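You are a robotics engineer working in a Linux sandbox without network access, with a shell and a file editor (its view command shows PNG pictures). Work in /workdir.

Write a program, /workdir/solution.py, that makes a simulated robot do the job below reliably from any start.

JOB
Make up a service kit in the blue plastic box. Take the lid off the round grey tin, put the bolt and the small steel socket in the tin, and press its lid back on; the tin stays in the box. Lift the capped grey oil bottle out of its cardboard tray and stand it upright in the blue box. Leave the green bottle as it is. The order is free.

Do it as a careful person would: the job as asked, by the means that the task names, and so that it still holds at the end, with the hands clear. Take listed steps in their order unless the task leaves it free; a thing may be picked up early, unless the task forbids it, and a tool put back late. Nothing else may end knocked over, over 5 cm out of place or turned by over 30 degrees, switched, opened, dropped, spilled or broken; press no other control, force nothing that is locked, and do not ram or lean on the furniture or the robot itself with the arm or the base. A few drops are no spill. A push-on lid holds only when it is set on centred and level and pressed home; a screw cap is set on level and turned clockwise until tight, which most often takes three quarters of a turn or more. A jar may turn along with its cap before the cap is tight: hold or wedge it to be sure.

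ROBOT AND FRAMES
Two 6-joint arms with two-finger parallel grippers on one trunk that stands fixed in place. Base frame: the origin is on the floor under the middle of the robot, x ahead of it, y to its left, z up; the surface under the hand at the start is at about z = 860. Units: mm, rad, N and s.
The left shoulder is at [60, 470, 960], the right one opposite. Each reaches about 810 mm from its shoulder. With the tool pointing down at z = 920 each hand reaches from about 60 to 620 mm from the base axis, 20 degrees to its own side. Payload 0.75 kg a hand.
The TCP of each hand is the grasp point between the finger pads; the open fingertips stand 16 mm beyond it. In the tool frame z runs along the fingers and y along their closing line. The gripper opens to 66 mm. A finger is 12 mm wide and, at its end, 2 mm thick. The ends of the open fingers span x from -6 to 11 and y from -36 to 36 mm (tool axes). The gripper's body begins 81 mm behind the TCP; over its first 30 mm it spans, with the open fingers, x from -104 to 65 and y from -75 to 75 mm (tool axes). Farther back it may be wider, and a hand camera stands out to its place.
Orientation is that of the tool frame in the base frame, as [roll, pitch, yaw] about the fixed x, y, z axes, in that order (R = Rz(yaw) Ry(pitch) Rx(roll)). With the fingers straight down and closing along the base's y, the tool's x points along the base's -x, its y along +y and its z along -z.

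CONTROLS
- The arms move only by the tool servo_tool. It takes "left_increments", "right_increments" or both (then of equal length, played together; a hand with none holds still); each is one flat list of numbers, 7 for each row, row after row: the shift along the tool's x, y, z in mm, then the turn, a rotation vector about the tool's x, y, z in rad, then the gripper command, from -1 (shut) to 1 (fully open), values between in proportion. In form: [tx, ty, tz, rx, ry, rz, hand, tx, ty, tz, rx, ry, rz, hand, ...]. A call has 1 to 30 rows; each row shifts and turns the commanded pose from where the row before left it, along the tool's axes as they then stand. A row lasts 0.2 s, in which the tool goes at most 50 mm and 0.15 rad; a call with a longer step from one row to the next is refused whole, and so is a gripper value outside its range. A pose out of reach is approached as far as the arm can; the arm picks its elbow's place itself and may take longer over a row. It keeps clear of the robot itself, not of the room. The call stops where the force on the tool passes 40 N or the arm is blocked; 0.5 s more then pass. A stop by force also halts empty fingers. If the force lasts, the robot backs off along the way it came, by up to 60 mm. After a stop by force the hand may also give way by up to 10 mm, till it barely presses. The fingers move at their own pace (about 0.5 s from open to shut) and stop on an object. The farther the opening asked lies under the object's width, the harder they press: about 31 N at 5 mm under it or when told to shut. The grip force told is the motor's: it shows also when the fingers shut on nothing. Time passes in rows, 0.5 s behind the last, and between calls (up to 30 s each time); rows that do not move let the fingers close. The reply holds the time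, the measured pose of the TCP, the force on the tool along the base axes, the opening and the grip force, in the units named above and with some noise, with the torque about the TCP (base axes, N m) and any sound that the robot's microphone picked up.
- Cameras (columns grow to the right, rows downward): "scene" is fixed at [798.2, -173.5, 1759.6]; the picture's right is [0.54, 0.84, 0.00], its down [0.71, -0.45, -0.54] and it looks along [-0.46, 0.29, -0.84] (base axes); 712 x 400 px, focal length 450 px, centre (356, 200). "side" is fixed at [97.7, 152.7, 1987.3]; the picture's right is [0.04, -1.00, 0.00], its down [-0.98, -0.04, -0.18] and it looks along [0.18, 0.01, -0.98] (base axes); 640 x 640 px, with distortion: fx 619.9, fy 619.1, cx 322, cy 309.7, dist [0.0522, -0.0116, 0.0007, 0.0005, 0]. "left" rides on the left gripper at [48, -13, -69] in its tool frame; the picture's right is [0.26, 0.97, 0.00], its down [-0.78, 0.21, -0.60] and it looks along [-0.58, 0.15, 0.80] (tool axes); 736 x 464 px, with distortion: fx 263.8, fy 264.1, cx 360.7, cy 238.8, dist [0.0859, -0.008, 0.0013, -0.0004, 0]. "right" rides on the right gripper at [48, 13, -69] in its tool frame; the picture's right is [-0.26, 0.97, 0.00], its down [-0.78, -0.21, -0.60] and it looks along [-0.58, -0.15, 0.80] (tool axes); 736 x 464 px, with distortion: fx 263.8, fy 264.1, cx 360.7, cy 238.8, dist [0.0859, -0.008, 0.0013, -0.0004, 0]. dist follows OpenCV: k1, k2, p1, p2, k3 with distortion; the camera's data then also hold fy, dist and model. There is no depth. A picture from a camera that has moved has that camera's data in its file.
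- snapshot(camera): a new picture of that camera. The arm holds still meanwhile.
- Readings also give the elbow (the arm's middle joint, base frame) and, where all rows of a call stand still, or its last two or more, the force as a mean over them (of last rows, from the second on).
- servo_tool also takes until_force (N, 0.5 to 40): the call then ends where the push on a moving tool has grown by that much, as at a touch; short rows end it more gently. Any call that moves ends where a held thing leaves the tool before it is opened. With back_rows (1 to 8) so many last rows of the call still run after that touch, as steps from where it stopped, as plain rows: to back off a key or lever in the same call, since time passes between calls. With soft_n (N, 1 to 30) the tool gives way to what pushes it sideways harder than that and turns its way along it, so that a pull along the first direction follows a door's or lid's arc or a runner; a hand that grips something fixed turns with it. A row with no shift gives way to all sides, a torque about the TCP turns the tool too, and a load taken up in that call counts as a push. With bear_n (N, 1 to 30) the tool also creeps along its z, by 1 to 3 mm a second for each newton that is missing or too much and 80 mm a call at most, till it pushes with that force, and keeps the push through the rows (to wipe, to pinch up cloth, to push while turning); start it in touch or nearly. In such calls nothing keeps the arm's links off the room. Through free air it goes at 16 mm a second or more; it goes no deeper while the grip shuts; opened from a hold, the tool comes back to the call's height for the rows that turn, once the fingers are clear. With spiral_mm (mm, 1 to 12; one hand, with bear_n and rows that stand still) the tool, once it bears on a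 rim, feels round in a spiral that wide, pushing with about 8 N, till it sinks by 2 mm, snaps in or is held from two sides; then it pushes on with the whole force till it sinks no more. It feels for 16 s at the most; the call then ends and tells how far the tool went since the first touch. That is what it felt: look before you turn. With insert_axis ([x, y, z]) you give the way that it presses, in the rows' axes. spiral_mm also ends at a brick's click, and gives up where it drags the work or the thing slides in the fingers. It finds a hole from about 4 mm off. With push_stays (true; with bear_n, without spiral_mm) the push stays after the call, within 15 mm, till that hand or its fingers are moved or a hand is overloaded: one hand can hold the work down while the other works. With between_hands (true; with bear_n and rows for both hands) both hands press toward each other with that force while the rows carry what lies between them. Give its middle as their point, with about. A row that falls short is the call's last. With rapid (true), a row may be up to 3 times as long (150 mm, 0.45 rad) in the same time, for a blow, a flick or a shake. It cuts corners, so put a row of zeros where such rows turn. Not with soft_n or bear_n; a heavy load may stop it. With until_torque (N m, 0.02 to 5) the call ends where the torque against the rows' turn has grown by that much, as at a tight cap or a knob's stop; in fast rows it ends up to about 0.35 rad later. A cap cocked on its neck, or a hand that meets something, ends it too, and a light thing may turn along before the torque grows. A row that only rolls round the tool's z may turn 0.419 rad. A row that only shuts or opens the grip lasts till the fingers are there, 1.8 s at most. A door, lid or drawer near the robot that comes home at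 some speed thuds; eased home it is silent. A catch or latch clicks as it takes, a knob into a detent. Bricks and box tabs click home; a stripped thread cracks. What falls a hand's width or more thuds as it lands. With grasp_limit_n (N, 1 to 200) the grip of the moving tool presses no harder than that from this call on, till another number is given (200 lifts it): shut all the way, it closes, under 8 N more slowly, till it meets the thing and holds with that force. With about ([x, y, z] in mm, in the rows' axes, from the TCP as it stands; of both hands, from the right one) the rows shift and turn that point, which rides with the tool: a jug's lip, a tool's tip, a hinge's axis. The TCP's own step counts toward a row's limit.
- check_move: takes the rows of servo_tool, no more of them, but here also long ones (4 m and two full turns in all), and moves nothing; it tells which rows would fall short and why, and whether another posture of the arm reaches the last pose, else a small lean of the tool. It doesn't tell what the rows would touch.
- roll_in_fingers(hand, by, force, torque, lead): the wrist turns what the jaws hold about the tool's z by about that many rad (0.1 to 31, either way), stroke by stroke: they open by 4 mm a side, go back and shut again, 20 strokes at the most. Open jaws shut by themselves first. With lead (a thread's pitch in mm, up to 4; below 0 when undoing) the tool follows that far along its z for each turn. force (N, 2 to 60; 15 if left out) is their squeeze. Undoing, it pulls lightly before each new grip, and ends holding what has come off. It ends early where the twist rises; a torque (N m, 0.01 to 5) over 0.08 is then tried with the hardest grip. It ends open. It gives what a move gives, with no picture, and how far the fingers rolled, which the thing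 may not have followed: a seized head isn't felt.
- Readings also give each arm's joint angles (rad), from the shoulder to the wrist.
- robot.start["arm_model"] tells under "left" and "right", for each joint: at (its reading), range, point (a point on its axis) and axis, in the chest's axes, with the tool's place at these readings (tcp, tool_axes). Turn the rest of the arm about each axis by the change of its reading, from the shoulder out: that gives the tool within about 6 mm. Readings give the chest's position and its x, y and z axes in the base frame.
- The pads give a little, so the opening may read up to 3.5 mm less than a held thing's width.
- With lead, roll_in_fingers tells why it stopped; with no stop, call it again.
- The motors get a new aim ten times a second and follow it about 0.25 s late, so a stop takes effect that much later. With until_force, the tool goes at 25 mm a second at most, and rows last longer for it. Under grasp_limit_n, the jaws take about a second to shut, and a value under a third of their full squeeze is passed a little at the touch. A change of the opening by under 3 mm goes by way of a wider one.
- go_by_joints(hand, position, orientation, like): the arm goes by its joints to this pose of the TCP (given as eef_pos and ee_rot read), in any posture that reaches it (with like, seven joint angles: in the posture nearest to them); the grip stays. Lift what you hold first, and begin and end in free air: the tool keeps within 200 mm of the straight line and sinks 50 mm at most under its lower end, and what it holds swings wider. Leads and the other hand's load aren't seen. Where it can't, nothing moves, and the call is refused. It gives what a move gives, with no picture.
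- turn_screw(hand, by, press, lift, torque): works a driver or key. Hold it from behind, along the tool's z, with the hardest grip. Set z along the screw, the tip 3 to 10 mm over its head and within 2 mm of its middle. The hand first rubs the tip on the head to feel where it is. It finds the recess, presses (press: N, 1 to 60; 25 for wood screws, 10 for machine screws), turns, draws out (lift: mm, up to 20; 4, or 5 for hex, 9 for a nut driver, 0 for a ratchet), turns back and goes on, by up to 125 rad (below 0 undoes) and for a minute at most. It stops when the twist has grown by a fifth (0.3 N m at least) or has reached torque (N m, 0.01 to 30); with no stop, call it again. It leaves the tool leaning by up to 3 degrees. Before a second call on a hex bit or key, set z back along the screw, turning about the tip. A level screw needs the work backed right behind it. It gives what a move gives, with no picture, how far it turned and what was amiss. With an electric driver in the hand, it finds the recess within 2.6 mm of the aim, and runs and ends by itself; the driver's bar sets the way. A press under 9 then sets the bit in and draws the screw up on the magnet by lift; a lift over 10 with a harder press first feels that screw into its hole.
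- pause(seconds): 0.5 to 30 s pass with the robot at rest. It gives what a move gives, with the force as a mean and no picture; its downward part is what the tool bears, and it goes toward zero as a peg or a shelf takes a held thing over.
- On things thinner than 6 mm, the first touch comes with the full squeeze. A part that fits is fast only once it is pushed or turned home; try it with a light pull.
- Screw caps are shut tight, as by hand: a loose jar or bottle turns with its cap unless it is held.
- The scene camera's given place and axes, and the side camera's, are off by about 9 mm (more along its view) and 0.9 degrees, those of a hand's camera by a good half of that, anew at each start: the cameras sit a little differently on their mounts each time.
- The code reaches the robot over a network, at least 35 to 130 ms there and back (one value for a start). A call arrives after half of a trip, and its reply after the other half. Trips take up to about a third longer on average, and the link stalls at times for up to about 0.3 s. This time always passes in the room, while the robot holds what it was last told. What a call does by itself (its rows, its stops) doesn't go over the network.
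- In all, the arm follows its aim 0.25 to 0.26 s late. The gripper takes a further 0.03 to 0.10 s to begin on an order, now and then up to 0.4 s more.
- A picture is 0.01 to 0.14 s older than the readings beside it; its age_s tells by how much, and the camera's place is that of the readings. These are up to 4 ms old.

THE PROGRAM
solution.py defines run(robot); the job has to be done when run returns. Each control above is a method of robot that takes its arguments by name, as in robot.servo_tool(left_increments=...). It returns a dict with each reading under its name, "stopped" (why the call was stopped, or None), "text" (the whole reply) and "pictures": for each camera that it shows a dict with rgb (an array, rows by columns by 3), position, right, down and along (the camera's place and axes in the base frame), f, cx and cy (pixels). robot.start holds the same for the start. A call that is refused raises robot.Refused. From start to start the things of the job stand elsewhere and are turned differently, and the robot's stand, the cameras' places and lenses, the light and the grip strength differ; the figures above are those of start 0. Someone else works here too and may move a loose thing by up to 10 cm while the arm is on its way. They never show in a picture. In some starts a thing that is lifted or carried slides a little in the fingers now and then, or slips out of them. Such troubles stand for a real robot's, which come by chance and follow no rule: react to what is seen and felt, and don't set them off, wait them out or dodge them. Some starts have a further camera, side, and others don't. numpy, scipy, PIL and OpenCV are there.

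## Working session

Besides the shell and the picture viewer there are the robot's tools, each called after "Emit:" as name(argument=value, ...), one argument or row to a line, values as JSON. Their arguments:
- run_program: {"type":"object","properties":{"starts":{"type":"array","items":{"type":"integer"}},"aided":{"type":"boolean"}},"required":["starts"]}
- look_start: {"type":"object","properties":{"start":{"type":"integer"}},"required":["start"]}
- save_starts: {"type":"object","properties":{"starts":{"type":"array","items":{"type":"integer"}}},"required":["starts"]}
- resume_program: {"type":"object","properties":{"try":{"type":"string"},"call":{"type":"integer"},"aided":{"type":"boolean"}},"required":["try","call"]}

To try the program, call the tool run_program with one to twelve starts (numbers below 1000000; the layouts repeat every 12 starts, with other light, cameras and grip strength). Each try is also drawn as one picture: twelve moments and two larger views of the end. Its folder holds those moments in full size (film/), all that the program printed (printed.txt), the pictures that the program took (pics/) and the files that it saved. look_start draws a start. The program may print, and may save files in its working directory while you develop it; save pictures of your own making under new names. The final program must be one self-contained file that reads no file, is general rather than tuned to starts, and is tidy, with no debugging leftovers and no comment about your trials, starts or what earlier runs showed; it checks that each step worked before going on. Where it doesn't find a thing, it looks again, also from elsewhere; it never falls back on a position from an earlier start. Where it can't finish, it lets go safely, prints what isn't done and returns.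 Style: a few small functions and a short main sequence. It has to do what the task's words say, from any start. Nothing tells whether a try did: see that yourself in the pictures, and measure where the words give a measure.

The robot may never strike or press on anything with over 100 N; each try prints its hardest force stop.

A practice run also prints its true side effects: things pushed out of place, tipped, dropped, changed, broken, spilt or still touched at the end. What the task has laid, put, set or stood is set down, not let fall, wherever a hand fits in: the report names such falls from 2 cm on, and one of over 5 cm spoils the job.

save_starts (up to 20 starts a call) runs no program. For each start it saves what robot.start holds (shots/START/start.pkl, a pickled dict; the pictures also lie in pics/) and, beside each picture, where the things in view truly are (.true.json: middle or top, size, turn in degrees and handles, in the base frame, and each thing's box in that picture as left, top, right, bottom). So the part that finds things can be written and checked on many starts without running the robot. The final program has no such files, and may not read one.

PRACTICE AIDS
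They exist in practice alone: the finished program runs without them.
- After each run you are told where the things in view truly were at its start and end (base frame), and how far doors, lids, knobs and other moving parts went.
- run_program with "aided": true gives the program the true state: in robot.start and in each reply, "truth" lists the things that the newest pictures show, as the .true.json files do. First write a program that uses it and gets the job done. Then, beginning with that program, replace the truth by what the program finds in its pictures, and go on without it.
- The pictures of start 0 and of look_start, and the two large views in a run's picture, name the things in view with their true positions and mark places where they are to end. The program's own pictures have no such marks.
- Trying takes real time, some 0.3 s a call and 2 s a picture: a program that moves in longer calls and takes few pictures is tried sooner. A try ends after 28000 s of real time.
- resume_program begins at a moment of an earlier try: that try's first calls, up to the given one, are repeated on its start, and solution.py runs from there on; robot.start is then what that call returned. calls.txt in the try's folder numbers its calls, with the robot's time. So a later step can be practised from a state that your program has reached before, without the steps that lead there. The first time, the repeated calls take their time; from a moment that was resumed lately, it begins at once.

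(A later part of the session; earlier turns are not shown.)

```bash
cd /workdir && cat src/60_work.py dev/ecommon.py dev/devlog.py dev/mk.sh
```

```text
# ---------------------------------------------------------------- looking

# Poses for looking the bench over with the left hand, as x, y, z, heading and lean; the last is its rest.
ROUND = [(300, 110, 1120, -1.3, 0), (230, 200, 1120, -0.6, -0.1), (280, 330, 1130, 0.1, 0), (220, 420, 1135, -0.9, 0.1)]
WORK_AREA = (400, 0), (200, 450)  # its middle and its reach


def go_to(site, arm, stop):
    x, y, z, heading, lean = stop * np.array([1, *[np.sign(arm.shoulder[1]), 1] * 2])
    if length(arm.pose[0] - [x, y, z]) > 20:
        travel(site, arm, np.array([x, y, z]), attitude(heading, lean))


def rest(site, arm):
    go_to(site, arm, ROUND[-1])


def survey(site):
    """Take pictures of the whole bench with every camera."""
    site.views = []
    for arm in site.arms:
        for stop in ROUND:
            go_to(site, arm, stop)
            site.views.append(arm.look())
    for camera in sorted({"scene", "side"} & set(site.robot.start["pictures"])):
        site.views.append(fixed_view(site.robot.snapshot(camera=camera)["pictures"][camera], site.arms[0].grid))


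def see(site, thing, views, middle, reach, forms=None):
    """Note where the views show a thing, in one of its forms, within reach of `middle`; tell whether they do."""
    found = max((spot(form, views, middle, reach, site.known(thing)) for form in forms or [thing]), key=score_of)
    log('   see', thing.name, len(views), found.place, np.degrees(found.yaw).round(), round(found.score, 2), 'h', found.height, miss_of(site, found))  # DEV
    return thing.become(found)


def score_of(thing):
    return thing.score


def ground(site, place):
    """The place on the bench, or on the floor of the box or tray, that lies under this one."""
    return at_height(place, BENCH + FLOOR * (site.box.covers(place) or site.tray.covers(place)))


def find_bottles(site):
    """Find the red caps, and tell the bottles apart by the colour under them."""
    caps = []
    site.oil.score = site.green.score = 0
    for _ in range(2):
        caps.append(spot(site.oil, site.views, (420, 180), (200, 450), caps))
    for cap in caps:
        greenish = tint_at(site.views, green, cap.posed(lathe((150, 20), (165, 20)))).mean()
        bottle = site.green if greenish > 0.1 else site.oil
        log('   cap', cap.place, cap.score, greenish, refined(cap, site.views).place, refined(cap, site.views).score)  # DEV
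        if not bottle.score:
            bottle.become(bottle.moved(ground(site, cap.place), 0, cap.score))


def find_lid(site):
    """Find the lid by its knob, at any height, and the tin under it or else by its rim."""
    lid, tin = site.lid, site.tin
    guesses = [spot(lid.moved(z * UP, 0), site.views, *WORK_AREA) for z in BENCH + np.arange(0, 81, 20)]
    found = max((refined(guess, site.views) for guess in guesses), key=score_of)
    log('   lid', [(g.place, round(g.score, 2)) for g in guesses], found.place, found.score)  # DEV
    lid.score = 0
    if lid.become(found) and site.box.covers(lid.place) and abs(lid.place[2] - SEAT - tin.place[2]) < 3:
        tin.place, tin.score = at_height(lid.place, tin.place[2]), lid.score
    else:
        see(site, tin, site.views, site.box.place, 110)


def find_part(site, part):
    part.score = 0
    forms = socket_forms() if part is site.socket else [part.moved(BENCH * UP, 0)]
    if see(site, part, site.views, *WORK_AREA, forms):
        part.place = ground(site, part.place)


def find_things(site):
    survey(site)
    see(site, site.box, site.views, *WORK_AREA)
    see(site, site.tray, site.views, (430, 200), (130, 400))
    find_bottles(site)
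    find_lid(site)
    for part in site.loose:
        find_part(site, part)


def look_at(site, arm, target, back, wish=None):
    arm.opening = OPEN
    travel(site, arm, *viewpoint(site, arm, target, back, wish))
    return arm.look()


# ---------------------------------------------------------------- handling

def close_in(site, arm, thing, axes):
    """Bring the open fingers up to a thing, looking twice on the way; False if it has been moved."""
    log('PICK', thing.name, arm.side, np.degrees([bearing(axes @ [-1, 0, 1]), np.arccos(-axes[2, 2])]))  # DEV
    planned, steep = thing.posed(thing.marks[0]), axes[2, 2] < -0.8

    def in_place(seen):
        if not seen:
            raise Trouble(f"the {thing.name} is not where it was")
        return cKDTree(planned).query(thing.posed(thing.marks[0]))[0].max() < 10

    view = look_at(site, arm, thing.posed(thing.hold.point), 110, axes if steep else None)
    if not in_place(see(site, thing, [view], thing.place, 120)):
        return False
    arm.opening = min(thing.hold.width + 26, OPEN)
    ready = grasp_place(thing, axes) - 40 * axes[:, 2]
    travel(site, arm, ready, axes)
    arm.settle(ready, axes, 3)
    view = arm.look()
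    if not steep: log('   refined', refined(thing, [view]).place - thing.place, refined(thing, [view]).score)  # DEV
    return in_place(see(site, thing, [view], thing.place, 25) if steep else thing.become(refined(thing, [view])))


def pick(site, arm, thing, axes):
    """Slide the fingers round a thing, grip it and lift it clear."""
    place = grasp_place(thing, axes)
    for back, pace in ((6, 12), (0, 4)):
        arm.move(place - back * axes[:, 2], axes, pace)
        arm.settle(place - back * axes[:, 2], axes, 1.5)
    load = as_load(thing, *arm.pose)
    arm.grip(0)
    log('   gripped', arm.width, arm.pose[0] - place)  # DEV
    if not -4.5 < arm.width - thing.hold.width < 3:
        raise Trouble(f"the fingers missed the {thing.name}")
    arm.load = load
    arm.move(place + 30 * UP, axes, 6)
    log('   lifted', arm.width, arm.pose[0] - place); tr(site, arm)  # DEV


def release(arm, wider):
    """Open the fingers by so much, and draw them back."""
    arm.load = None
    arm.grip(min(arm.width + wider, OPEN))
    place, axes = arm.pose
    arm.move(place - 45 * axes[:, 2], axes, 10)


def put(site, arm, foot, over=15, push=5):
    """Stand the load at `foot`, coming from so many mm over it and pushing so many on."""
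    thing = arm.load.thing
    place, axes = cheapest(standing_poses(site, arm, arm.load, foot), f"way to set the {thing.name} down")
    log('PUT', thing.name, foot, place)  # DEV
    travel(site, arm, place + (over + 12) * UP, axes)
    arm.look()
    arm.move(place + over * UP, axes, 6)
    arm.settle(at_height(place, arm.pose[0][2]), axes)
    tr(site, arm)  # DEV
    arm.move(place - push * UP, axes, 4, free=False)
    log('   down', arm.pose[0] - place, np.degrees(rotvec(arm.pose[1] @ axes.T)), arm.force); tr(site, arm)  # DEV
    arm.move(*arm.pose, free=False)
    thing.place, thing.yaw = foot, thing.yaw + rotvec(axes @ arm.load.axes.T)[2]
    release(arm, 26)
    tr(site, arm)  # DEV


def let_go(site, arm):
    """Free a hand: put its load back, or failing that lower it till it rests."""
    with contextlib.suppress(Trouble):
        if arm.load:
            put(site, arm, arm.load.thing.place)
    with contextlib.suppress(Trouble):
        height = np.inf
        while arm.load and arm.pose[0][2] < height - 3:
            height = arm.pose[0][2]
            arm.move(arm.pose[0] - 10 * UP, arm.pose[1], 5, free=False)
    if arm.opening == 0:
        release(arm, 20)


def bare_place(site, room, arms):
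    """A place on the bench with so much bare room round it, within easy reach of these arms."""
    places, rooms = bare_spots(site.views, site.known())
    reach = np.max([length(places - arm.shoulder) for arm in arms], 0)
    costs = np.maximum(reach, 400) - 4 * np.minimum(rooms, room + 30)
    costs[(rooms < room) | (reach < 300) | site.box.covers(places) | site.tray.covers(places)] = np.inf
    return cheapest(zip(costs, places), "bare place on the bench")


def take(site, thing, arms, goal=None):
    """Lift a thing with one of these arms, which can stand it at `goal`; the other may have to pass it on."""
    def choices(arms, goal):
        return [choice for arm in arms for choice in grasps(site, arm, thing, goal) if choice[0] < np.inf]

    for _ in range(5):
        if not thing.score:
            raise Trouble(f"the {thing.name} is not to be seen")
        direct = choices(arms, goal)
        between = None if direct else bare_place(site, thing.radius + 8, site.arms)
        arm, axes = cheapest(direct or choices(site.arms, between), f"way to take the {thing.name}")
        rest(site, site.arms[arm is site.arms[0]])
        if close_in(site, arm, thing, axes):
            pick(site, arm, thing, axes)
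            if direct:
                return arm
            put(site, arm, between)
    raise Trouble(f"the {thing.name} does not stay in place")


# ---------------------------------------------------------------- the job

def tin_arm(site):
    return min(site.arms, key=lambda arm: length(arm.shoulder - site.tin.place))


def look_into_tin(site):
    arm = tin_arm(site)
    view = look_at(site, arm, site.tin.place + 70 * UP, 70)
    if not see(site, site.tin, [view], site.tin.place, 100):
        raise Trouble("the open tin is not to be seen")
    return view


def open_tin(site):
    aside = bare_place(site, 55, [tin_arm(site)])
    put(site, take(site, site.lid, [tin_arm(site)], aside), aside)
    look_into_tin(site)


def fill_tin(site, part):
    arm = take(site, part, [tin_arm(site)])
    strain, outward = judge(site, arm, arm.width), bearing(site.tin.place - arm.shoulder)
    rim = site.tin.place + 70 * UP
    axes = cheapest([(max(strain(arm.solve(rim + rise * UP, axes)) for rise in (30, 60)) + 2 * lean, axes)
                     for lean in np.arange(0, 0.5, 0.05) for axes in [attitude(outward, lean)]], "way into the tin")
    travel(site, arm, rim - 55 * axes[:, 2], axes)
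    arm.look()
    arm.settle(rim - 55 * axes[:, 2], axes, 1.5)
    arm.move(rim + 28 * axes[:, 2], axes, 8, free=False)
    log('   in tin', arm.pose[0] - rim - 28 * axes[:, 2], arm.width); tr(site, arm)  # DEV
    release(arm, 9)
    part.score = 0
    site.loose.remove(part)
    look_into_tin(site)
    tr(site, arm)  # DEV


def close_tin(site):
    if site.lid.place[2] > BENCH + 8:
        open_tin(site)
    seat = site.tin.place + SEAT * UP
    arm = take(site, site.lid, [tin_arm(site)], seat)
    put(site, arm, seat, 22, 18)
    outward = bearing(seat - arm.shoulder)
    views = [look_at(site, arm, seat + 40 * UP, 70, attitude(outward + swing, 0.2)) for swing in (-1, 1)]
    found = refined(site.lid, views)
    log('   seated', found.place - seat, found.score); tr(site, arm)  # DEV
    if found.score < 0.5 or np.abs(found.place - seat).max() > 3.5:
        raise Trouble("the lid is not home")


def room_in_box(site):
    """The place on the floor of the box that lies farthest from its walls and from the tin."""
    cells = level_cells((0, 0), (130, 80), 2, FLOOR).reshape(-1, 3)
    from_walls = np.min([132, 82] - np.abs(cells[:, :2]), 1)
    from_tin = length((site.box.posed(cells) - site.tin.place)[:, :2]) - 46
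    return site.box.posed(cells[(np.minimum(from_walls, from_tin) - 0.2 * np.abs(cells[:, 1])).argmax()])


def move_bottle(site):
    goal = room_in_box(site)
    arm = take(site, site.oil, site.arms, goal)
    put(site, arm, goal, 20, 8)
    if not see(site, site.oil, [look_at(site, arm, goal + 216 * UP, 110)], goal, 20):
        raise Trouble("the oil bottle does not stand in the box")
    tr(site, arm)  # DEV


def persist(site, step, *things):
    """Do a step; after trouble let go, look at everything afresh and try again. Tell whether it got done."""
    for _ in range(5):
        try:
            if not site.views:
                for arm in site.arms:
                    let_go(site, arm)
                find_things(site)
            step(site, *things)
            return True
        except Trouble as trouble:
            print(trouble)
            log('TROUBLE', trouble)  # DEV
            site.views = []
    return False


def run(robot):
    robot = Recorder(robot)  # DEV
    site = Site(robot)
    for arm in site.arms:
        arm.grid = site.arms[0].grid
        arm.calibrate_mount(robot.start["pictures"][arm.side])
        arm.register(robot.start["pictures"][arm.side])
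    done = {}
    if persist(site, open_tin):
        done["bolt in the tin"] = persist(site, fill_tin, site.bolt)
        done["socket in the tin"] = persist(site, fill_tin, site.socket)
        done["lid on"] = persist(site, close_tin)
    done["bottle"] = persist(site, move_bottle)
    print(done)
    for arm in site.arms:
        rest(site, arm)
    tr(site, None)  # DEV
TRUE_NAMES={'box':'parts box','tray':'spare cardboard tray','oil bottle':'slideway oil bottle','green bottle':'coolant bottle','tin':'bolt tin','lid':'lid','bolt':'bolt','socket':'socket'}
def frame_off(site):
    T=site.robot.truth
    if 'spare cardboard tray' not in T: return None
    if not hasattr(site,'off'):
        site.off=np.r_[wrapped(site.arms[0].grid-(np.array(T['spare cardboard tray']['centre'][:2])-[430,340])-[42.2,-9.7],HOLE_PITCH),0]
    return site.off
def miss_of(site,f):
    off=frame_off(site); T=site.robot.truth
    if off is None or TRUE_NAMES[f.name] not in T: return ''
    return 'err %s'%(f.place-off-T[TRUE_NAMES[f.name]]['centre'])[:2]
def tr(site,arm):
    off=frame_off(site)
    if off is None: return
    old=dict(site.robot.truth); site.robot.snapshot(camera=arm.side if arm else 'scene'); T=site.robot.truth; seen=getattr(site,'seen',{}); out=[]
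    for n in ('tin','lid','bolt','socket','oil bottle','green bottle','box'):
        t=T.get(TRUE_NAMES[n])
        if t and seen.get(n)!=(t['centre'],t['tilt']):
            out.append('%s %s t%s y%s'%(n,np.array(t['centre'])+off,t['tilt'],t['yaw'])); seen[n]=(t['centre'],t['tilt'])
    site.seen=seen
    log('      TRUTH hand',arm and arm.pose[0],*out)
import pickle, time
np.set_printoptions(precision=1, suppress=True, linewidth=200)
_LOG=[None]
def log(*a):
    if _LOG[0] is None: _LOG[0]=open('dev.txt','w')
    print(*a,file=_LOG[0],flush=True)
def _pack(o):
    o=dict(o); o.pop('text',None)
    if o.get('pictures'): o['pictures']={k:dict(p,rgb=cv2.imencode('.png',np.ascontiguousarray(p['rgb'][...,:3]))[1]) for k,p in o['pictures'].items()}
    return o
class Recorder:
    def __init__(s,robot):
        s.robot=robot; s.start=robot.start; s.Refused=robot.Refused; s.f=open('rec.pkl','wb'); s.tag=''; s.n=0; s.truth={}; s.put('start',{},robot.start)
    def put(s,name,k,o):
        T=o.get('truth')
        if T:
            for t in (T['things'] if isinstance(T,dict) else T):
                if 'centre' in t: s.truth[t['name']+('40' if t['name']=='lid' and max(t['size'])<60 else '')]=t
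        pickle.dump((name,k,s.tag,_pack(o)),s.f); s.f.flush(); s.n+=1
    def __getattr__(s,name):
        def call(**k):
            o=getattr(s.robot,name)(**k); s.put(name,k,o); return o
        return call
#!/bin/bash
cd /workdir; cat src/*.py dev/devlog.py dev/ecommon.py dev/$1 > solution.py; python3 -m py_compile solution.py
```

Emit:
run_program(
  starts=[1,2,3,4,5,7],
  aided=true,
)

```text
start 1: the program ran to its end; ended at 559 s after 243 calls; force stops 0; side effects: none; picture: runs/014_start1/film.png
truly, at the start (base frame, mm): bolt tin middle [450.0, -130.0, 899.0], turned -90.0 degrees; bolt middle [238.0, 106.0, 869.0], turned -40.0 degrees; socket middle [284.0, 189.0, 874.0], turned 162.0 degrees; slideway oil bottle middle [469.0, 192.0, 974.0], turned 109.0 degrees; box top [450.0, -70.0, 864.0], turned -90.0 degrees; coolant bottle middle [473.0, 486.0, 974.0], turned -110.0 degrees; lid middle [469.0, 192.0, 1078.0], turned 109.0 degrees; lid middle [450.0, -130.0, 942.0], turned -90.0 degrees; parts box middle [450.0, -70.0, 897.0], turned -90.0 degrees; spare cardboard tray middle [430.0, 340.0, 886.0], turned 0.0 degrees; lid middle [473.0, 486.0, 1078.0], turned -110.0 degrees; inspection card middle [595.0, -190.0, 860.0], turned -86.0 degrees
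truly, at the end (base frame, mm): bolt tin middle [452.0, -131.0, 899.0], turned -90.0 degrees; bolt middle [467.0, -137.0, 874.0], turned 50.0 degrees; socket middle [456.0, -121.0, 882.0], turned 102.0 degrees; slideway oil bottle middle [445.0, -16.0, 975.0], turned 92.0 degrees; box top [450.0, -70.0, 864.0], turned -90.0 degrees; coolant bottle middle [473.0, 486.0, 974.0], turned -110.0 degrees; lid middle [473.0, 486.0, 1078.0], turned -110.0 degrees; tarnished aluminium block middle [330.0, -500.0, 870.0], turned -90.0 degrees; spare cardboard tray middle [430.0, 340.0, 886.0], turned 0.0 degrees; aluminium block middle [450.0, -500.0, 870.0], turned -90.0 degrees; lid middle [452.0, -131.0, 942.0], turned -90.0 degrees
truly, parts that move: degreaser bottle trigger turns from 0 (shut) to 20 (open) degrees: -0 at the start, -0 to -0 on the way, -0 at the end; bench scale tare button slides from 0 (shut) to 2 (open) mm: -0 at the start, -0 to -0 on the way, -0 at the end
{'bolt in the tin': True, 'socket in the tin': True, 'lid on': True, 'bottle': True}

start 2: the program ran to its end; ended at 657 s after 270 calls; force stops 0; side effects: none; picture: runs/014_start2/film.png
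truly, at the start (base frame, mm): bolt tin middle [450.0, -180.0, 899.0], turned -90.0 degrees; bolt middle [240.0, -39.0, 869.0], turned 136.0 degrees; socket middle [272.0, 84.0, 874.0], turned -7.0 degrees; slideway oil bottle middle [482.0, 224.0, 974.0], turned -68.0 degrees; box top [450.0, -120.0, 864.0], turned -90.0 degrees; coolant bottle middle [473.0, 383.0, 974.0], turned -41.0 degrees; lid middle [450.0, -180.0, 942.0], turned -90.0 degrees; lid middle [482.0, 224.0, 1078.0], turned -68.0 degrees; parts box middle [450.0, -120.0, 897.0], turned -90.0 degrees; spare cardboard tray middle [430.0, 290.0, 886.0], turned 0.0 degrees; lid middle [473.0, 383.0, 1078.0], turned -42.0 degrees; inspection card middle [595.0, -240.0, 860.0], turned -86.0 degrees; sanding block middle [640.0, -100.0, 875.0], turned -5.0 degrees; aluminium block middle [597.0, 285.0, 908.0], turned -90.0 degrees; tarnished aluminium block middle [330.0, -550.0, 870.0], turned -90.0 degrees; aluminium block middle [597.0, 284.0, 889.0], turned -90.0 degrees
truly, at the end (base frame, mm): bolt tin middle [457.0, -180.0, 899.0], turned -91.0 degrees; slideway oil bottle middle [446.0, -60.0, 975.0], turned -90.0 degrees; box top [450.0, -120.0, 864.0], turned -90.0 degrees; coolant bottle middle [473.0, 383.0, 974.0], turned -41.0 degrees; lid middle [473.0, 383.0, 1078.0], turned -41.0 degrees; tarnished aluminium block middle [330.0, -550.0, 870.0], turned -90.0 degrees; spare cardboard tray middle [430.0, 290.0, 886.0], turned 0.0 degrees; aluminium block middle [450.0, -550.0, 870.0], turned -90.0 degrees; lid middle [457.0, -180.0, 942.0], turned -89.0 degrees; lid middle [446.0, -60.0, 1079.0], turned -90.0 degrees; aluminium block middle [597.0, 386.0, 908.0], turned -90.0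 degrees
truly, parts that move: degreaser bottle trigger turns from 0 (shut) to 20 (open) degrees: -0 at the start, -0 to -0 on the way, -0 at the end; bench scale tare button slides from 0 (shut) to 2 (open) mm: -0 at the start, -0 to -0 on the way, -0 at the end
the lid is not home
{'bolt in the tin': True, 'socket in the tin': True, 'lid on': True, 'bottle': True}

start 3: the program ran to its end; ended at 440 s after 200 calls; force stops 0; side effects: none; picture: runs/014_start3/film.png
truly, at the start (base frame, mm): bolt tin middle [450.0, -180.0, 899.0], turned -90.0 degrees; bolt middle [254.0, 43.0, 869.0], turned 81.0 degrees; socket middle [249.0, 155.0, 874.0], turned 84.0 degrees; slideway oil bottle middle [434.0, 207.0, 974.0], turned 41.0 degrees; box top [450.0, -120.0, 864.0], turned -90.0 degrees; coolant bottle middle [465.0, 408.0, 974.0], turned -51.0 degrees; lid middle [434.0, 207.0, 1078.0], turned 41.0 degrees; lid middle [450.0, -180.0, 942.0], turned -90.0 degrees; parts box middle [450.0, -120.0, 897.0], turned -90.0 degrees; spare cardboard tray middle [430.0, 290.0, 886.0], turned 0.0 degrees; lid middle [465.0, 408.0, 1078.0], turned -51.0 degrees; inspection card middle [595.0, -240.0, 860.0], turned -86.0 degrees; aluminium block middle [597.0, 285.0, 908.0], turned -90.0 degrees; aluminium block middle [597.0, 284.0, 889.0], turned -90.0 degrees
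truly, at the end (base frame, mm): bolt tin middle [450.0, -177.0, 899.0], turned -90.0 degrees; bolt middle [450.0, -175.0, 877.0], turned 37.0 degrees; socket middle [441.0, -162.0, 876.0], turned -41.0 degrees; slideway oil bottle middle [456.0, -68.0, 975.0], turned 21.0 degrees; box top [450.0, -120.0, 864.0], turned -90.0 degrees; coolant bottle middle [465.0, 408.0, 974.0], turned -51.0 degrees; lid middle [465.0, 408.0, 1078.0], turned -51.0 degrees; tarnished aluminium block middle [330.0, -550.0, 870.0], turned -90.0 degrees; spare cardboard tray middle [430.0, 290.0, 886.0], turned 0.0 degrees; aluminium block middle [450.0, -550.0, 870.0], turned -90.0 degrees; lid middle [450.0, -177.0, 942.0], turned -91.0 degrees; lid middle [456.0, -68.0, 1079.0], turned 21.0 degrees; aluminium block middle [597.0, 385.0, 908.0], turned -90.0 degrees
truly, parts that move: degreaser bottle trigger turns from 0 (shut) to 20 (open) degrees: -0 at the start, -0 to -0 on the way, -0 at the end; bench scale tare button slides from 0 (shut) to 2 (open) mm: -0 at the start, -0 to -0 on the way, -0 at the end
{'bolt in the tin': True, 'socket in the tin': True, 'lid on': True, 'bottle': True}

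start 4: the program ran to its end; ended at 412 s after 184 calls; force stops 0; side effects: none; picture: runs/014_start4/film.png
truly, at the start (base frame, mm): bolt tin middle [450.0, -130.0, 899.0], turned -90.0 degrees; bolt middle [281.0, 27.0, 869.0], turned -82.0 degrees; socket middle [246.0, 145.0, 874.0], turned 17.0 degrees; slideway oil bottle middle [450.0, 170.0, 974.0], turned -173.0 degrees; box top [450.0, -70.0, 864.0], turned -90.0 degrees; coolant bottle middle [436.0, 299.0, 974.0], turned 89.0 degrees; lid middle [450.0, 170.0, 1078.0], turned -173.0 degrees; lid middle [436.0, 299.0, 1078.0], turned 89.0 degrees; lid middle [450.0, -130.0, 942.0], turned -90.0 degrees; parts box middle [450.0, -70.0, 897.0], turned -90.0 degrees; spare cardboard tray middle [430.0, 340.0, 886.0], turned 0.0 degrees; inspection card middle [595.0, -190.0, 860.0], turned -86.0 degrees
truly, at the end (base frame, mm): bolt tin middle [452.0, -127.0, 899.0], turned -90.0 degrees; bolt middle [453.0, -130.0, 877.0], turned -141.0 degrees; socket middle [436.0, -107.0, 876.0], turned 131.0 degrees; slideway oil bottle middle [454.0, -3.0, 975.0], turned 177.0 degrees; box top [450.0, -70.0, 864.0], turned -90.0 degrees; coolant bottle middle [436.0, 299.0, 974.0], turned 89.0 degrees; lid middle [436.0, 299.0, 1078.0], turned 89.0 degrees; tarnished aluminium block middle [330.0, -500.0, 870.0], turned -90.0 degrees; spare cardboard tray middle [430.0, 340.0, 886.0], turned 0.0 degrees; aluminium block middle [450.0, -500.0, 870.0], turned -90.0 degrees; lid middle [452.0, -127.0, 942.0], turned -89.0 degrees
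truly, parts that move: degreaser bottle trigger turns from 0 (shut) to 20 (open) degrees: -0 at the start, -0 to -0 on the way, -0 at the end; bench scale tare button slides from 0 (shut) to 2 (open) mm: -0 at the start, -0 to -0 on the way, -0 at the end
{'bolt in the tin': True, 'socket in the tin': True, 'lid on': True, 'bottle': True}

start 5: the program ran to its end; ended at 842 s after 281 calls; force stops 0; side effects: none; picture: runs/014_start5/film.png
truly, at the start (base frame, mm): bolt tin middle [446.0, -178.0, 899.0], turned -88.0 degrees; bolt middle [237.0, 56.0, 869.0], turned -38.0 degrees; socket middle [406.0, 128.0, 874.0], turned 146.0 degrees; slideway oil bottle middle [400.0, 240.0, 974.0], turned -42.0 degrees; box top [444.0, -118.0, 864.0], turned -88.0 degrees; coolant bottle middle [392.0, 549.0, 974.0], turned -113.0 degrees; lid middle [400.0, 240.0, 1078.0], turned -42.0 degrees; lid middle [446.0, -178.0, 942.0], turned -88.0 degrees; parts box middle [444.0, -118.0, 897.0], turned -88.0 degrees; spare cardboard tray middle [430.0, 390.0, 886.0], turned 0.0 degrees; inspection card middle [595.0, -140.0, 860.0], turned -86.0 degrees; tarnished aluminium block middle [330.0, -450.0, 870.0], turned -90.0 degrees
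truly, at the end (base frame, mm): bolt tin middle [446.0, -178.0, 899.0], turned -87.0 degrees; bolt middle [459.0, -185.0, 874.0], turned 45.0 degrees; socket middle [406.0, 128.0, 874.0], turned 146.0 degrees; slideway oil bottle middle [439.0, -61.0, 975.0], turned -62.0 degrees; box top [444.0, -118.0, 864.0], turned -88.0 degrees; coolant bottle middle [392.0, 549.0, 974.0], turned -113.0 degrees; lid middle [392.0, 549.0, 1078.0], turned -113.0 degrees; tarnished aluminium block middle [330.0, -450.0, 870.0], turned -90.0 degrees; spare cardboard tray middle [430.0, 390.0, 886.0], turned 0.0 degrees; aluminium block middle [450.0, -450.0, 870.0], turned -90.0 degrees; lid middle [446.0, -178.0, 942.0], turned -88.0 degrees; lid middle [439.0, -61.0, 1079.0], turned -62.0 degrees; aluminium block middle [597.0, 385.0, 908.0], turned -90.0 degrees; aluminium block middle [597.0, 486.0, 908.0], turned -90.0 degrees
truly, parts that move: degreaser bottle trigger turns from 0 (shut) to 20 (open) degrees: -0 at the start, -0 to -0 on the way, -0 at the end; bench scale tare button slides from 0 (shut) to 2 (open) mm: -0 at the start, -0 to -0 on the way, -0 at the end
there is no way to take the socket
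there is no way to take the socket
there is no way to take the socket
there is no way to take the socket
there is no way to take the socket
{'bolt in the tin': True, 'socket in the tin': False, 'lid on': True, 'bottle': True}

start 7: the program ran to its end; ended at 1436 s after 502 calls; force stops 0; side effects: oil bottle/cap is still touched; picture: runs/014_start7/film.png
truly, at the start (base frame, mm): bolt tin middle [459.0, -44.0, 899.0], turned 101.0 degrees; bolt middle [279.0, 56.0, 869.0], turned 101.0 degrees; socket middle [275.0, 145.0, 874.0], turned -90.0 degrees; slideway oil bottle middle [463.0, 242.0, 974.0], turned -44.0 degrees; box top [470.0, -103.0, 864.0], turned 101.0 degrees; coolant bottle middle [505.0, 410.0, 974.0], turned 163.0 degrees; lid middle [463.0, 242.0, 1078.0], turned -44.0 degrees; lid middle [459.0, -44.0, 942.0], turned 101.0 degrees; parts box middle [470.0, -103.0, 897.0], turned 101.0 degrees; lid middle [505.0, 410.0, 1078.0], turned 163.0 degrees; spare cardboard tray middle [480.0, 390.0, 886.0], turned 0.0 degrees
truly, at the end (base frame, mm): bolt tin middle [459.0, -45.0, 899.0], turned 101.0 degrees; bolt middle [279.0, 56.0, 869.0], turned 101.0 degrees; socket middle [275.0, 145.0, 874.0], turned -90.0 degrees; slideway oil bottle middle [215.0, 446.0, 1032.0], turned -71.0 degrees; box top [470.0, -103.0, 864.0], turned 101.0 degrees; coolant bottle middle [505.0, 410.0, 974.0], turned 163.0 degrees; lid middle [219.0, 432.0, 1135.0], turned -71.0 degrees; lid middle [505.0, 410.0, 1078.0], turned 163.0 degrees; lid middle [345.0, -339.0, 882.0], turned 78.0 degrees; tarnished aluminium block middle [380.0, -450.0, 870.0], turned -90.0 degrees; spare cardboard tray middle [480.0, 390.0,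 886.0], turned 0.0 degrees; aluminium block middle [500.0, -450.0, 870.0], turned -90.0 degrees
truly, parts that move: degreaser bottle trigger turns from 0 (shut) to 20 (open) degrees: -0 at the start, -0 to -0 on the way, -0 at the end; bench scale tare button slides from 0 (shut) to 2 (open) mm: -0 at the start, -0 to -0 on the way, -0 at the end
the open tin is not to be seen
the open tin is not to be seen
the open tin is not to be seen
the open tin is not to be seen
the open tin is not to be seen
the fingers missed the oil bottle
the fingers missed the oil bottle
the fingers missed the oil bottle
the fingers missed the oil bottle
the fingers missed the oil bottle
{'bottle': False}
```

```bash
cd /workdir; grep -v "settle\|chose" runs/014_start7/dev.txt | cut -c1-240 | head -90
```

```text
   see box 10 [ 474.  -103.1  860. ] 101.0 0.2 h 75 err [0.1 0.2]
   see tray 10 [483.3 386.7 860. ] 91.0 0.24 h 52 err [-0.6 -3. ]
   cap [509. 410. 863.] 0.5378141950626462 0.28871277 [508.6 410.1 863.6] 0.599009900990099
   cap [467.  241.5 863. ] 0.46457969782188474 0.0 [466.9 241.8 863.8] 0.6816326530612244
   lid [(array([391., 262., 860.]), np.float64(0.12)), (array([458., -53., 880.]), np.float64(0.15)), (array([480.5, -62.5, 900. ]), np.float64(0.14)), (array([462.5, -44.5, 920. ]), np.float64(0.64)), (array([465., -40., 940.]), np.float64
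   see bolt 10 [283.  56. 860.] 101.0 0.49 h 7.5 err [0.  0.4]
   see socket 10 [279.  144.5 860. ] 0.0 0.48 h 28 err [ 0.  -0.1]
PICK lid right [46.6 22.9]
   see lid 1 [463.3 -43.9 919.7] 0.0 0.76 h 40 err [0.3 0.5]
   see lid 1 [463.8 -43.9 919.7] 0.0 0.8 h 40 err [0.8 0.5]
   gripped 19.5 [ 1.1  0.3 -0.4]
   heard pop None 100.7
   lifted 19.4 [ 2.1 -0.  27.5]
      TRUTH hand [464.3 -45.6 992.2] tin [463.  -45.4 899. ] t0 y101.0 lid [464.  -45.4 970. ] t0 y101.0 bolt [283.   55.6 869. ] t0 y101.0 socket [279.  144.6 874. ] t0 y-90.0 oil bottle [467.  241.6 974. ] t0 y-44.0 green bottle [509.  40
PUT lid [ 350. -340.  860.] [ 348.7 -340.6  904.3]
      TRUTH hand [ 349.3 -340.8  919.2] lid [ 350.  -341.4  897. ] t0 y79.0
   down [ 1.3  1.2 -0.6] [ 0.6 -1.   0.3] [ 0.4 -0.7 15.2]
      TRUTH hand [ 350.1 -339.4  903.8] lid [ 350.  -339.4  882. ] t0 y79.0
      TRUTH hand [ 331.  -348.   944.2] lid [ 350.  -340.4  882. ] t0 y79.0
   see tin 1 [463.4 -43.8 864. ] 0.0 0.17 h 70 err [0.4 1.6]
TROUBLE the open tin is not to be seen
   see box 10 [ 474.  -103.1  860. ] 101.0 0.21 h 75 err [0.1 0.2]
   see tray 10 [483.3 386.7 860. ] 271.0 0.28 h 52 err [-0.6 -3. ]
   cap [508.5 409.5 864. ] 0.6225102770454591 0.3043964 [508.5 409.8 864. ] 0.601010101010101
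   cap [467.  241.5 864. ] 0.5470857286572047 0.0 [466.8 241.8 863.9] 0.6192307692307693
   lid [(array([ 350.5, -340.5,  860. ]), np.float64(0.73)), (array([ 342.5, -339. ,  880. ]), np.float64(0.26)), (array([ 335., -336.,  900.]), np.float64(0.14)), (array([507., 180., 920.]), np.float64(0.15)), (array([497.5, 179.5, 940. ])
   see tin 10 [462.6 -43.8 864. ] 0.0 0.64 h 70 err [-0.3  1.6]
   see bolt 10 [283.   55.5 860. ] 101.0 0.49 h 7.5 err [ 0.  -0.1]
   see socket 10 [279. 144. 860.] 0.0 0.44 h 28 err [ 0.  -0.6]
PICK lid right [24.  0.]
   see lid 1 [ 350.7 -340.6  859.5] 0.0 0.87 h 40 err [ 0.7 -0.2]
   see lid 1 [ 350.7 -340.6  859.5] 0.0 0.91 h 40 err [ 0.7 -0.2]
   gripped 19.4 [-0.2 -0.2 -0.7]
   lifted 19.4 [ 0.1 -1.8 27.8]
      TRUTH hand [ 350.8 -342.3  932.9] lid [ 351.  -342.4  911. ] t0 y79.0
PUT lid [ 480. -340.  860.] [ 479.9 -340.   904.7]
      TRUTH hand [ 480.9 -339.8  918.8] lid [ 480.  -340.4  896. ] t0 y72.0
   down [ 0.9  0.3 -0.4] [ 0.1 -0.   0.1] [ 9.9  2.7 17.6]
      TRUTH hand [ 480.8 -339.7  904.3] lid [ 480.  -340.4  882. ] t0 y72.0
      TRUTH hand [ 480.9 -340.3  942.5]
   see tin 1 [463.2 -45.5 864. ] 0.0 0.18 h 70 err [ 0.2 -0.1]
TROUBLE the open tin is not to be seen
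   see box 10 [ 474.  -103.1  860. ] 281.0 0.2 h 75 err [0.1 0.2]
   see tray 10 [483.3 386.7 860. ] 450.0 0.28 h 52 err [-0.6 -3. ]
   cap [508.5 409.5 864. ] 0.61014109325178 0.3122075 [508.6 409.8 864.1] 0.5829145728643216
   cap [466.5 242.  864. ] 0.5460122405336003 0.0 [466.9 241.8 864. ] 0.6269230769230769
   lid [(array([ 480.5, -340. ,  860. ]), np.float64(0.53)), (array([ 463.5, -338.5,  880. ]), np.float64(0.28)), (array([ 447. , -336.5,  900. ]), np.float64(0.21)), (array([ 430.5, -336.5,  920. ]), np.float64(0.15)), (array([479., 180., 
   see tin 10 [462.6 -43.8 864. ] 0.0 0.62 h 70 err [-0.3  1.6]
   see bolt 10 [282.5  56.5 860. ] 103.0 0.49 h 7.5 err [-0.5  0.9]
   see socket 10 [279. 144. 860.] 0.0 0.51 h 28 err [ 0.  -0.6]
PICK lid right [17.2  0. ]
   see lid 1 [ 479.6 -340.1  861.5] 0.0 0.86 h 40 err [-0.4  0.3]
   see lid 1 [ 480.1 -340.1  861.5] 0.0 0.89 h 40 err [0.1 0.3]
   gripped 19.4 [1.2 0.8 0.3]
   lifted 19.4 [-1.4  0.3 25.9]
      TRUTH hand [ 478.7 -339.8  932.9] lid [ 478.  -340.4  907. ] t1 y72.0
PUT lid [ 350. -340.  860.] [ 350.9 -339.6  906. ]
      TRUTH hand [ 350.1 -339.3  919.2] lid [ 349.  -339.4  894. ] t0 y79.0
   down [ 1.5 -0.1  1.1] [ 0.4 -0.4 -0.1] [ 1.2  2.8 24.3]
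      TRUTH hand [ 352.4 -339.7  907.1] lid [ 351.  -339.4  882. ] t0 y79.0
      TRUTH hand [ 351.4 -343.7  949.4]
   see tin 1 [463.2 -44.4 864. ] 0.0 0.17 h 70 err [0.2 1. ]
TROUBLE the open tin is not to be seen
   see box 10 [ 474.  -103.1  860. ] 461.0 0.21 h 75 err [0.1 0.2]
   see tray 10 [483.3 386.7 860. ] 451.0 0.27 h 52 err [-0.6 -3. ]
   cap [508.5 409.5 864. ] 0.6105708797563144 0.28311253 [508.8 409.8 864. ] 0.5658536585365853
   cap [466.5 242.  864. ] 0.5549712217094873 0.0 [466.8 241.8 863.8] 0.6230769230769231
   lid [(array([ 351., -340.,  860.]), np.float64(0.72)), (array([ 343.5, -338. ,  880. ]), np.float64(0.26)), (array([ 336. , -335.5,  900. ]), np.float64(0.14)), (array([507.5, 180. , 920. ]), np.float64(0.14)), (array([479., 180., 940.])
   see tin 10 [462.6 -43.8 864. ] 0.0 0.63 h 70 err [-0.3  1.6]
   see bolt 10 [283.   56.5 860. ] 103.0 0.49 h 7.5 err [0.  0.9]
   see socket 10 [279.5 144.  860. ] 0.0 0.5 h 28 err [ 0.5 -0.6]
PICK lid right [24.1  0. ]
   see lid 1 [ 351.4 -339.8  859.3] 0.0 0.87 h 40 err [ 0.4 -0.4]
   see lid 1 [ 351.4 -339.3  859.3] 0.0 0.91 h 40 err [0.4 0.1]
   gripped 19.4 [ 0.1 -0.3 -1.1]
   lifted 19.4 [-2.7 -1.2 25.6]
      TRUTH hand [ 348.7 -340.5  930.4] lid [ 349.  -340.4  908. ] t0 y79.0
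PUT lid [ 480. -340.  860.] [ 479.8 -340.   905.3]
      TRUTH hand [ 479.3 -339.4  918.4] lid [ 479.  -339.4  895. ] t0 y72.0
   down [-0.3  1.  -0.8] [ 0.  -0.  -0.1] [ 5.7  0.8 19.4]
      TRUTH hand [ 479.5 -339.1  904.5] lid [ 479.  -338.4  882. ] t0 y72.0
      TRUTH hand [ 477.7 -336.2  942.5] lid [ 480.  -338.4  882. ] t0 y72.0
   see tin 1 [463.2 -45.5 864. ] 0.0 0.17 h 70 err [ 0.2 -0.1]
TROUBLE the open tin is not to be seen
   see box 10 [ 474.  -103.1  860. ] 641.0 0.21 h 75 err [0.1 0.2]
   see tray 10 [483.3 386.7 860. ] 631.0 0.27 h 52 err [-0.6 -3. ]
   cap [508.5 410.  864. ] 0.6169681681986846 0.29729843 [508.8 409.9 863.9] 0.5714285714285714
   cap [467. 242. 864.] 0.5505579903354738 0.0 [466.8 241.8 863.8] 0.6346153846153846
   lid [(array([ 480., -338.,  860.]), np.float64(0.55)), (array([ 463.5, -336.5,  880. ]), np.float64(0.28)), (array([ 447.5, -335. ,  900. ]), np.float64(0.21)), (array([ 431.5, -332. ,  920. ]), np.float64(0.15)), (array([ 415.5, -335. ,
   see tin 10 [462.6 -43.8 864. ] 0.0 0.64 h 70 err [-0.3  1.6]
```

View /workdir/runs/014_start7/film.png

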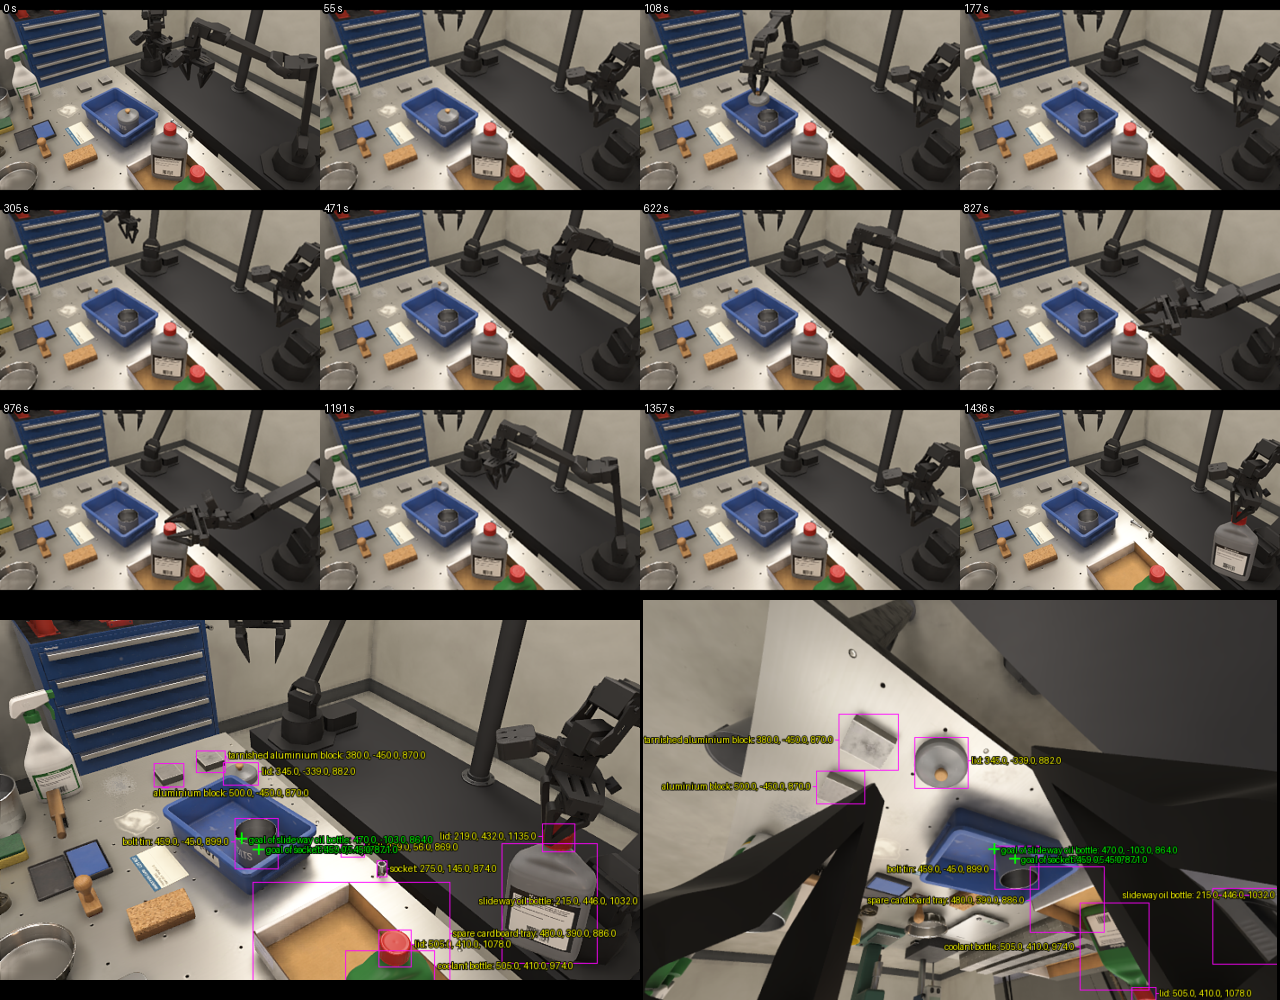

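```bash
cd /workdir && grep -v "settle\|chose\|see box\|see tray\|   cap \|   lid \[\|see bolt\|see socket" runs/014_start7/dev.txt | cut -c1-240 | sed -n '/PICK oil/,$p' | head -60; cat dev/show.py; ls runs/014_start7/pics | head -40 | tr '\n' ' '
```

```text
PICK oil bottle left [-29.3  85.9]
   see oil bottle 1 [466.5 242.5 864. ] 0.0 0.77 h 220 err [-0.5  0.9]
   refined [ 2.4 -1.6  3. ] 0.5
   gripped 35.4 [-0.7  0.3 -1.2]
TROUBLE the fingers missed the oil bottle
   see tin 10 [462.6 -43.8 864. ] 0.0 0.64 h 70 err [-0.3  1.6]
PICK oil bottle left [-29.3  85.9]
   see oil bottle 1 [466.5 242.5 864. ] 0.0 0.78 h 220 err [-0.5  0.9]
   refined [ 2.2 -1.1  3.3] 0.475
   gripped 35.2 [1.  1.5 0.4]
TROUBLE the fingers missed the oil bottle
   see tin 10 [462.6 -44.4 864. ] 0.0 0.67 h 70 err [-0.3  1. ]
PICK oil bottle left [-29.2  91.7]
   see oil bottle 1 [467.  242.5 864. ] 0.0 0.78 h 220 err [0.  0.9]
   refined [ 2.7 -1.3  4.9] 0.35
   gripped 35.0 [ 0.4 -0.2  0.5]
TROUBLE the fingers missed the oil bottle
   see tin 10 [462.6 -44.4 864. ] 0.0 0.66 h 70 err [-0.3  1. ]
PICK oil bottle left [-29.3  91.7]
   see oil bottle 1 [467.  242.5 864. ] 0.0 0.79 h 220 err [0.  0.9]
   refined [ 2.2 -0.8  3. ] 0.425
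   gripped 35.0 [ 1.  -0.5 -0.6]
TROUBLE the fingers missed the oil bottle
   see tin 10 [462.6 -44.4 864. ] 0.0 0.67 h 70 err [-0.3  1. ]
PICK oil bottle left [-29.3  91.7]
   see oil bottle 1 [467.  241.5 864. ] 0.0 0.77 h 220 err [ 0.  -0.1]
   refined [ 2.5 -1.1  3.1] 0.35
   gripped 35.0 [ 1.   0.9 -0.5]
TROUBLE the fingers missed the oil bottle
      TRUTH hand None oil bottle [ 219.   445.6 1032. ] t8 y-71.0
from data import *
R=rec(sys.argv[1])
for i in range(int(sys.argv[2]),int(sys.argv[3])+1):
    n,k,tag,o=R[i]
    if n=='snapshot': print(i,'snap',k, [(t['name'],t['centre'],t['tilt']) for t in things_of(o.get('truth') or []) if t['name'] in sys.argv[4:]]); continue
    key=[x for x in k if 'incr' in x][0]; s=key.split('_')[0]
    print(i,o['time_s'],len(k[key])//7,'rows',o[s+'_eef_pos'],'w',o[s+'_width'],'gf',o[s+'_grasp_force'],'F',o[s+'_wrist_force'],o.get('heard'),o['stopped'], [(t['name'],t['centre'],t['tilt']) for t in things_of(o.get('truth') or []) if t['name'] in sys.argv[4:]])
000_left.json 000_left.png 000_right.json 000_right.png 000_scene.json 000_scene.png 000_side.json 000_side.png 003_right.json 003_right.png 006_right.json 006_right.png 009_right.json 009_right.png 013_right.json 013_right.png 016_left.json 016_left.png 019_left.json 019_left.png 022_left.json 022_left.png 026_left.json 026_left.png 027_scene.json 027_scene.png 028_side.json 028_side.png 034_right.json 034_right.png 036_right.json 036_right.png 045_right.json 045_right.png 054_right.json 054_right.png 056_right.json 056_right.png 059_right.json 059_right.png 
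```

```bash
cd /workdir && grep -v "settle\|see box\|see tray\|   cap \|   lid \[" runs/014_start2/dev.txt | grep -v chose | cut -c1-220 | sed -n '/PICK lid/,$p' | tail -n +28
```

```text
   lifted 16.0 [ 1.2 -1.  21.9]
      TRUTH hand [273.3  87.5 911.1] socket [274.5  88.3 896. ] t1 y-8.0
   in tin [0.6 1.4 3.9] 16.0
      TRUTH hand [ 453.8 -172.8  909.9] bolt [ 456.5 -172.7  876. ] t0 y36.0 socket [ 451.5 -175.7  895. ] t23 y-25.0
   see tin 1 [ 453.8 -174.2  864. ] 0.0 0.46 h 70 err [-0.7 -0.6]
      TRUTH hand [ 445.9 -181.1 1005.5] bolt [ 456.5 -172.7  877. ] t0 y36.0 socket [ 461.5 -194.7  876. ] t90 y36.0
PICK lid right [24.8  0. ]
   see lid 1 [ 320. -350.  860.] -13.0 0.71 h 40 err [-0.5 -0.3]
   see lid 1 [ 320. -350.  860.] -13.0 0.82 h 40 err [-0.5 -0.3]
   gripped 19.1 [ 0.5 -0.7 -1. ]
   lifted 19.1 [-0.6 -1.7 29.8]
      TRUTH hand [ 319.4 -351.7  935.3] lid [ 319.5 -351.7  913. ] t0 y-102.0
PUT lid [ 453.8 -174.2  920. ] [ 453.5 -174.4  964.4]
      TRUTH hand [ 453.  -174.7  984.6] lid [ 453.5 -175.7  962. ] t0 y-90.0
   heard snap None 308.2
   down [ 2.5  1.8 -0.2] [ 1.1 -1.4 -0.2] [ 8.2  6.8 22.6]
      TRUTH hand [ 456.  -172.7  964.2] tin [ 456.5 -173.7  899. ] t0 y-91.0 lid [ 456.5 -173.7  942. ] t0 y-90.0 bolt [ 458.5 -171.7  877. ] t0 y35.0 socket [ 463.5 -194.7  876. ] t90 y36.0
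      TRUTH hand [ 457.3 -174.1 1012.9] tin [ 457.5 -173.7  899. ] t0 y-91.0 lid [ 457.5 -173.7  941. ] t0 y-90.0 bolt [ 459.5 -171.7  877. ] t0 y36.0
   seated [ 3.9  0.5 -0.4] 0.8625
      TRUTH hand [ 453.9 -199.1 1031.6]
TROUBLE the lid is not home
PICK lid right [36.7  0. ]
   see lid 1 [ 458.1 -173.6  918.6] 0.0 0.73 h 40 err [0.6 0. ]
   see lid 1 [ 458.1 -173.6  918.6] 0.0 0.84 h 40 err [0.6 0. ]
   gripped 18.7 [-0.7  0.1 -0.7]
   heard pop None 437.6
   lifted 18.7 [-0.7  1.5 26.6]
      TRUTH hand [ 457.4 -172.1  990.6] tin [ 457.5 -172.7  899. ] t0 y-91.0 lid [ 457.5 -172.7  969. ] t1 y-90.0
PUT lid [ 320. -350.  860.] [ 319.3 -350.3  904.4]
      TRUTH hand [ 319.4 -350.5  917.9] lid [ 319.5 -350.7  897. ] t0 y-102.0
   down [ 0.4  0.6 -1.8] [-0.  -0.1 -0.2] [ 2.2 -1.  20.9]
      TRUTH hand [ 319.6 -349.7  902.6] lid [ 319.5 -349.7  882. ] t0 y-102.0
      TRUTH hand [ 319.4 -350.   947.2] lid [ 323.5 -359.7  882. ] t0 y-102.0
   see tin 1 [ 457.  -173.5  864. ] 0.0 0.41 h 70 err [-0.5 -0.9]
PICK lid right [24.8  0. ]
   see lid 1 [ 324.  -359.5  860. ] -12.0 0.73 h 40 err [0.5 0.2]
PICK lid right [22.7  0. ]
   see lid 1 [ 324.  -359.5  860. ] -12.0 0.72 h 40 err [0.5 0.2]
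   see lid 1 [ 323.5 -359.5  860. ] -12.0 0.81 h 40 err [0.  0.2]
   gripped 19.5 [-0.4  0.9 -0.6]
   lifted 19.5 [ 0.  -0.4 29.6]
      TRUTH hand [ 323.5 -359.9  935.1] lid [ 324.5 -360.7  912. ] t0 y-102.0 bolt [ 460.5 -171.7  877. ] t0 y35.0 socket [ 464.5 -194.7  876. ] t89 y34.0
PUT lid [ 457.  -173.5  920. ] [ 457.1 -173.5  965.7]
      TRUTH hand [ 456.5 -173.   981.5] lid [ 457.5 -173.7  958. ] t1 y-88.0
   heard snap None 533.1
   down [-0.3  1.3 -0.6] [ 1.2 -1.5 -0. ] [ 9.2  5.4 22.5]
      TRUTH hand [ 456.7 -172.2  965.1] tin [ 458.5 -172.7  899. ] t0 y-91.0 lid [ 458.5 -172.7  942. ] t0 y-89.0
      TRUTH hand [ 454.3 -173.4 1008.3]
   seated [1.1 1.  0.2] 0.85
      TRUTH hand [ 458.5 -198.2 1034. ]
PICK oil bottle left [-29.4  63. ]
   see oil bottle 1 [483.  231.5 864. ] 0.0 0.73 h 220 err [-0.5  0.2]
   refined [ 0.8 -0.4 -0.8] 0.9
   gripped 37.1 [ 1.3 -0.7  0.2]
   lifted 37.1 [ 1.9 -0.7 19.9]
      TRUTH hand [ 485.7  230.4 1099.1] oil bottle [482.5 232.3 994. ] t2 y-67.0
PUT oil bottle [449.9 -54.4 864. ] [ 450.   -54.5 1079.4]
      TRUTH hand [ 450.8  -53.9 1095.6] oil bottle [446.5 -51.7 990. ] t2 y-90.0
   down [1.3 0.1 1.8] [-1.5 -1.   0. ] [  9.4 -12.    5.8]
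      TRUTH hand [ 451.3  -54.4 1081.3] oil bottle [448.5 -52.7 976. ] t1 y-90.0
      TRUTH hand [ 427.4  -18.7 1118.6] oil bottle [447.5 -52.7 975. ] t0 y-90.0
   see oil bottle 1 [449.4 -54.4 864. ] -24.0 0.77 h 220 err [ 1.9 -1.7]
      TRUTH hand [ 397.3   25.1 1174.8]
      TRUTH hand None
```

```bash
cd /workdir && cat dev/mont.py; ls runs/014_start7/pics/*.png | wc -l; ls runs/014_start7/pics/*.png | sed -n 15,45p | xargs -n1 basename | tr '\n' ' '; python3 dev/mont.py 2 736 runs/014_start7/pics/054_right.png runs/014_start7/pics/056_right.png runs/014_start7/pics/059_right.png runs/014_start7/pics/034_right.png
```

```text
import cv2,numpy as np,sys
def mont(ims,out,cols=3,w=640):
    ims=[cv2.imread(i) if isinstance(i,str) else i for i in ims]
    h=int(w*ims[0].shape[0]/ims[0].shape[1])
    t=[]
    for k,i in enumerate(ims):
        s=min(w/i.shape[1],h/i.shape[0]); j=cv2.resize(i,None,fx=s,fy=s,interpolation=cv2.INTER_AREA if s<1 else cv2.INTER_CUBIC)
        c=np.zeros((h,w,3),np.uint8); c[:min(h,j.shape[0]),:min(w,j.shape[1])]=j[:h,:w]; cv2.putText(c,str(k),(3,16),0,0.6,(0,255,255),2); t.append(c)
    while len(t)%cols: t.append(np.zeros_like(t[0]))
    cv2.imwrite(out,np.vstack([np.hstack(t[i:i+cols]) for i in range(0,len(t),cols)]))
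if __name__=='__main__':
    mont(sys.argv[3:],'/workdir/v/m.png',int(sys.argv[1]),int(sys.argv[2]))
155
034_right.png 036_right.png 045_right.png 054_right.png 056_right.png 059_right.png 064_right.png 071_right.png 073_right.png 076_right.png 078_right.png 082_right.png 087_left.png 089_left.png 092_left.png 095_left.png 096_scene.png 097_side.png 101_right.png 105_right.png 112_right.png 118_right.png 120_right.png 122_right.png 126_right.png 130_right.png 132_right.png 134_right.png 137_right.png 140_right.png 145_left.png 
```

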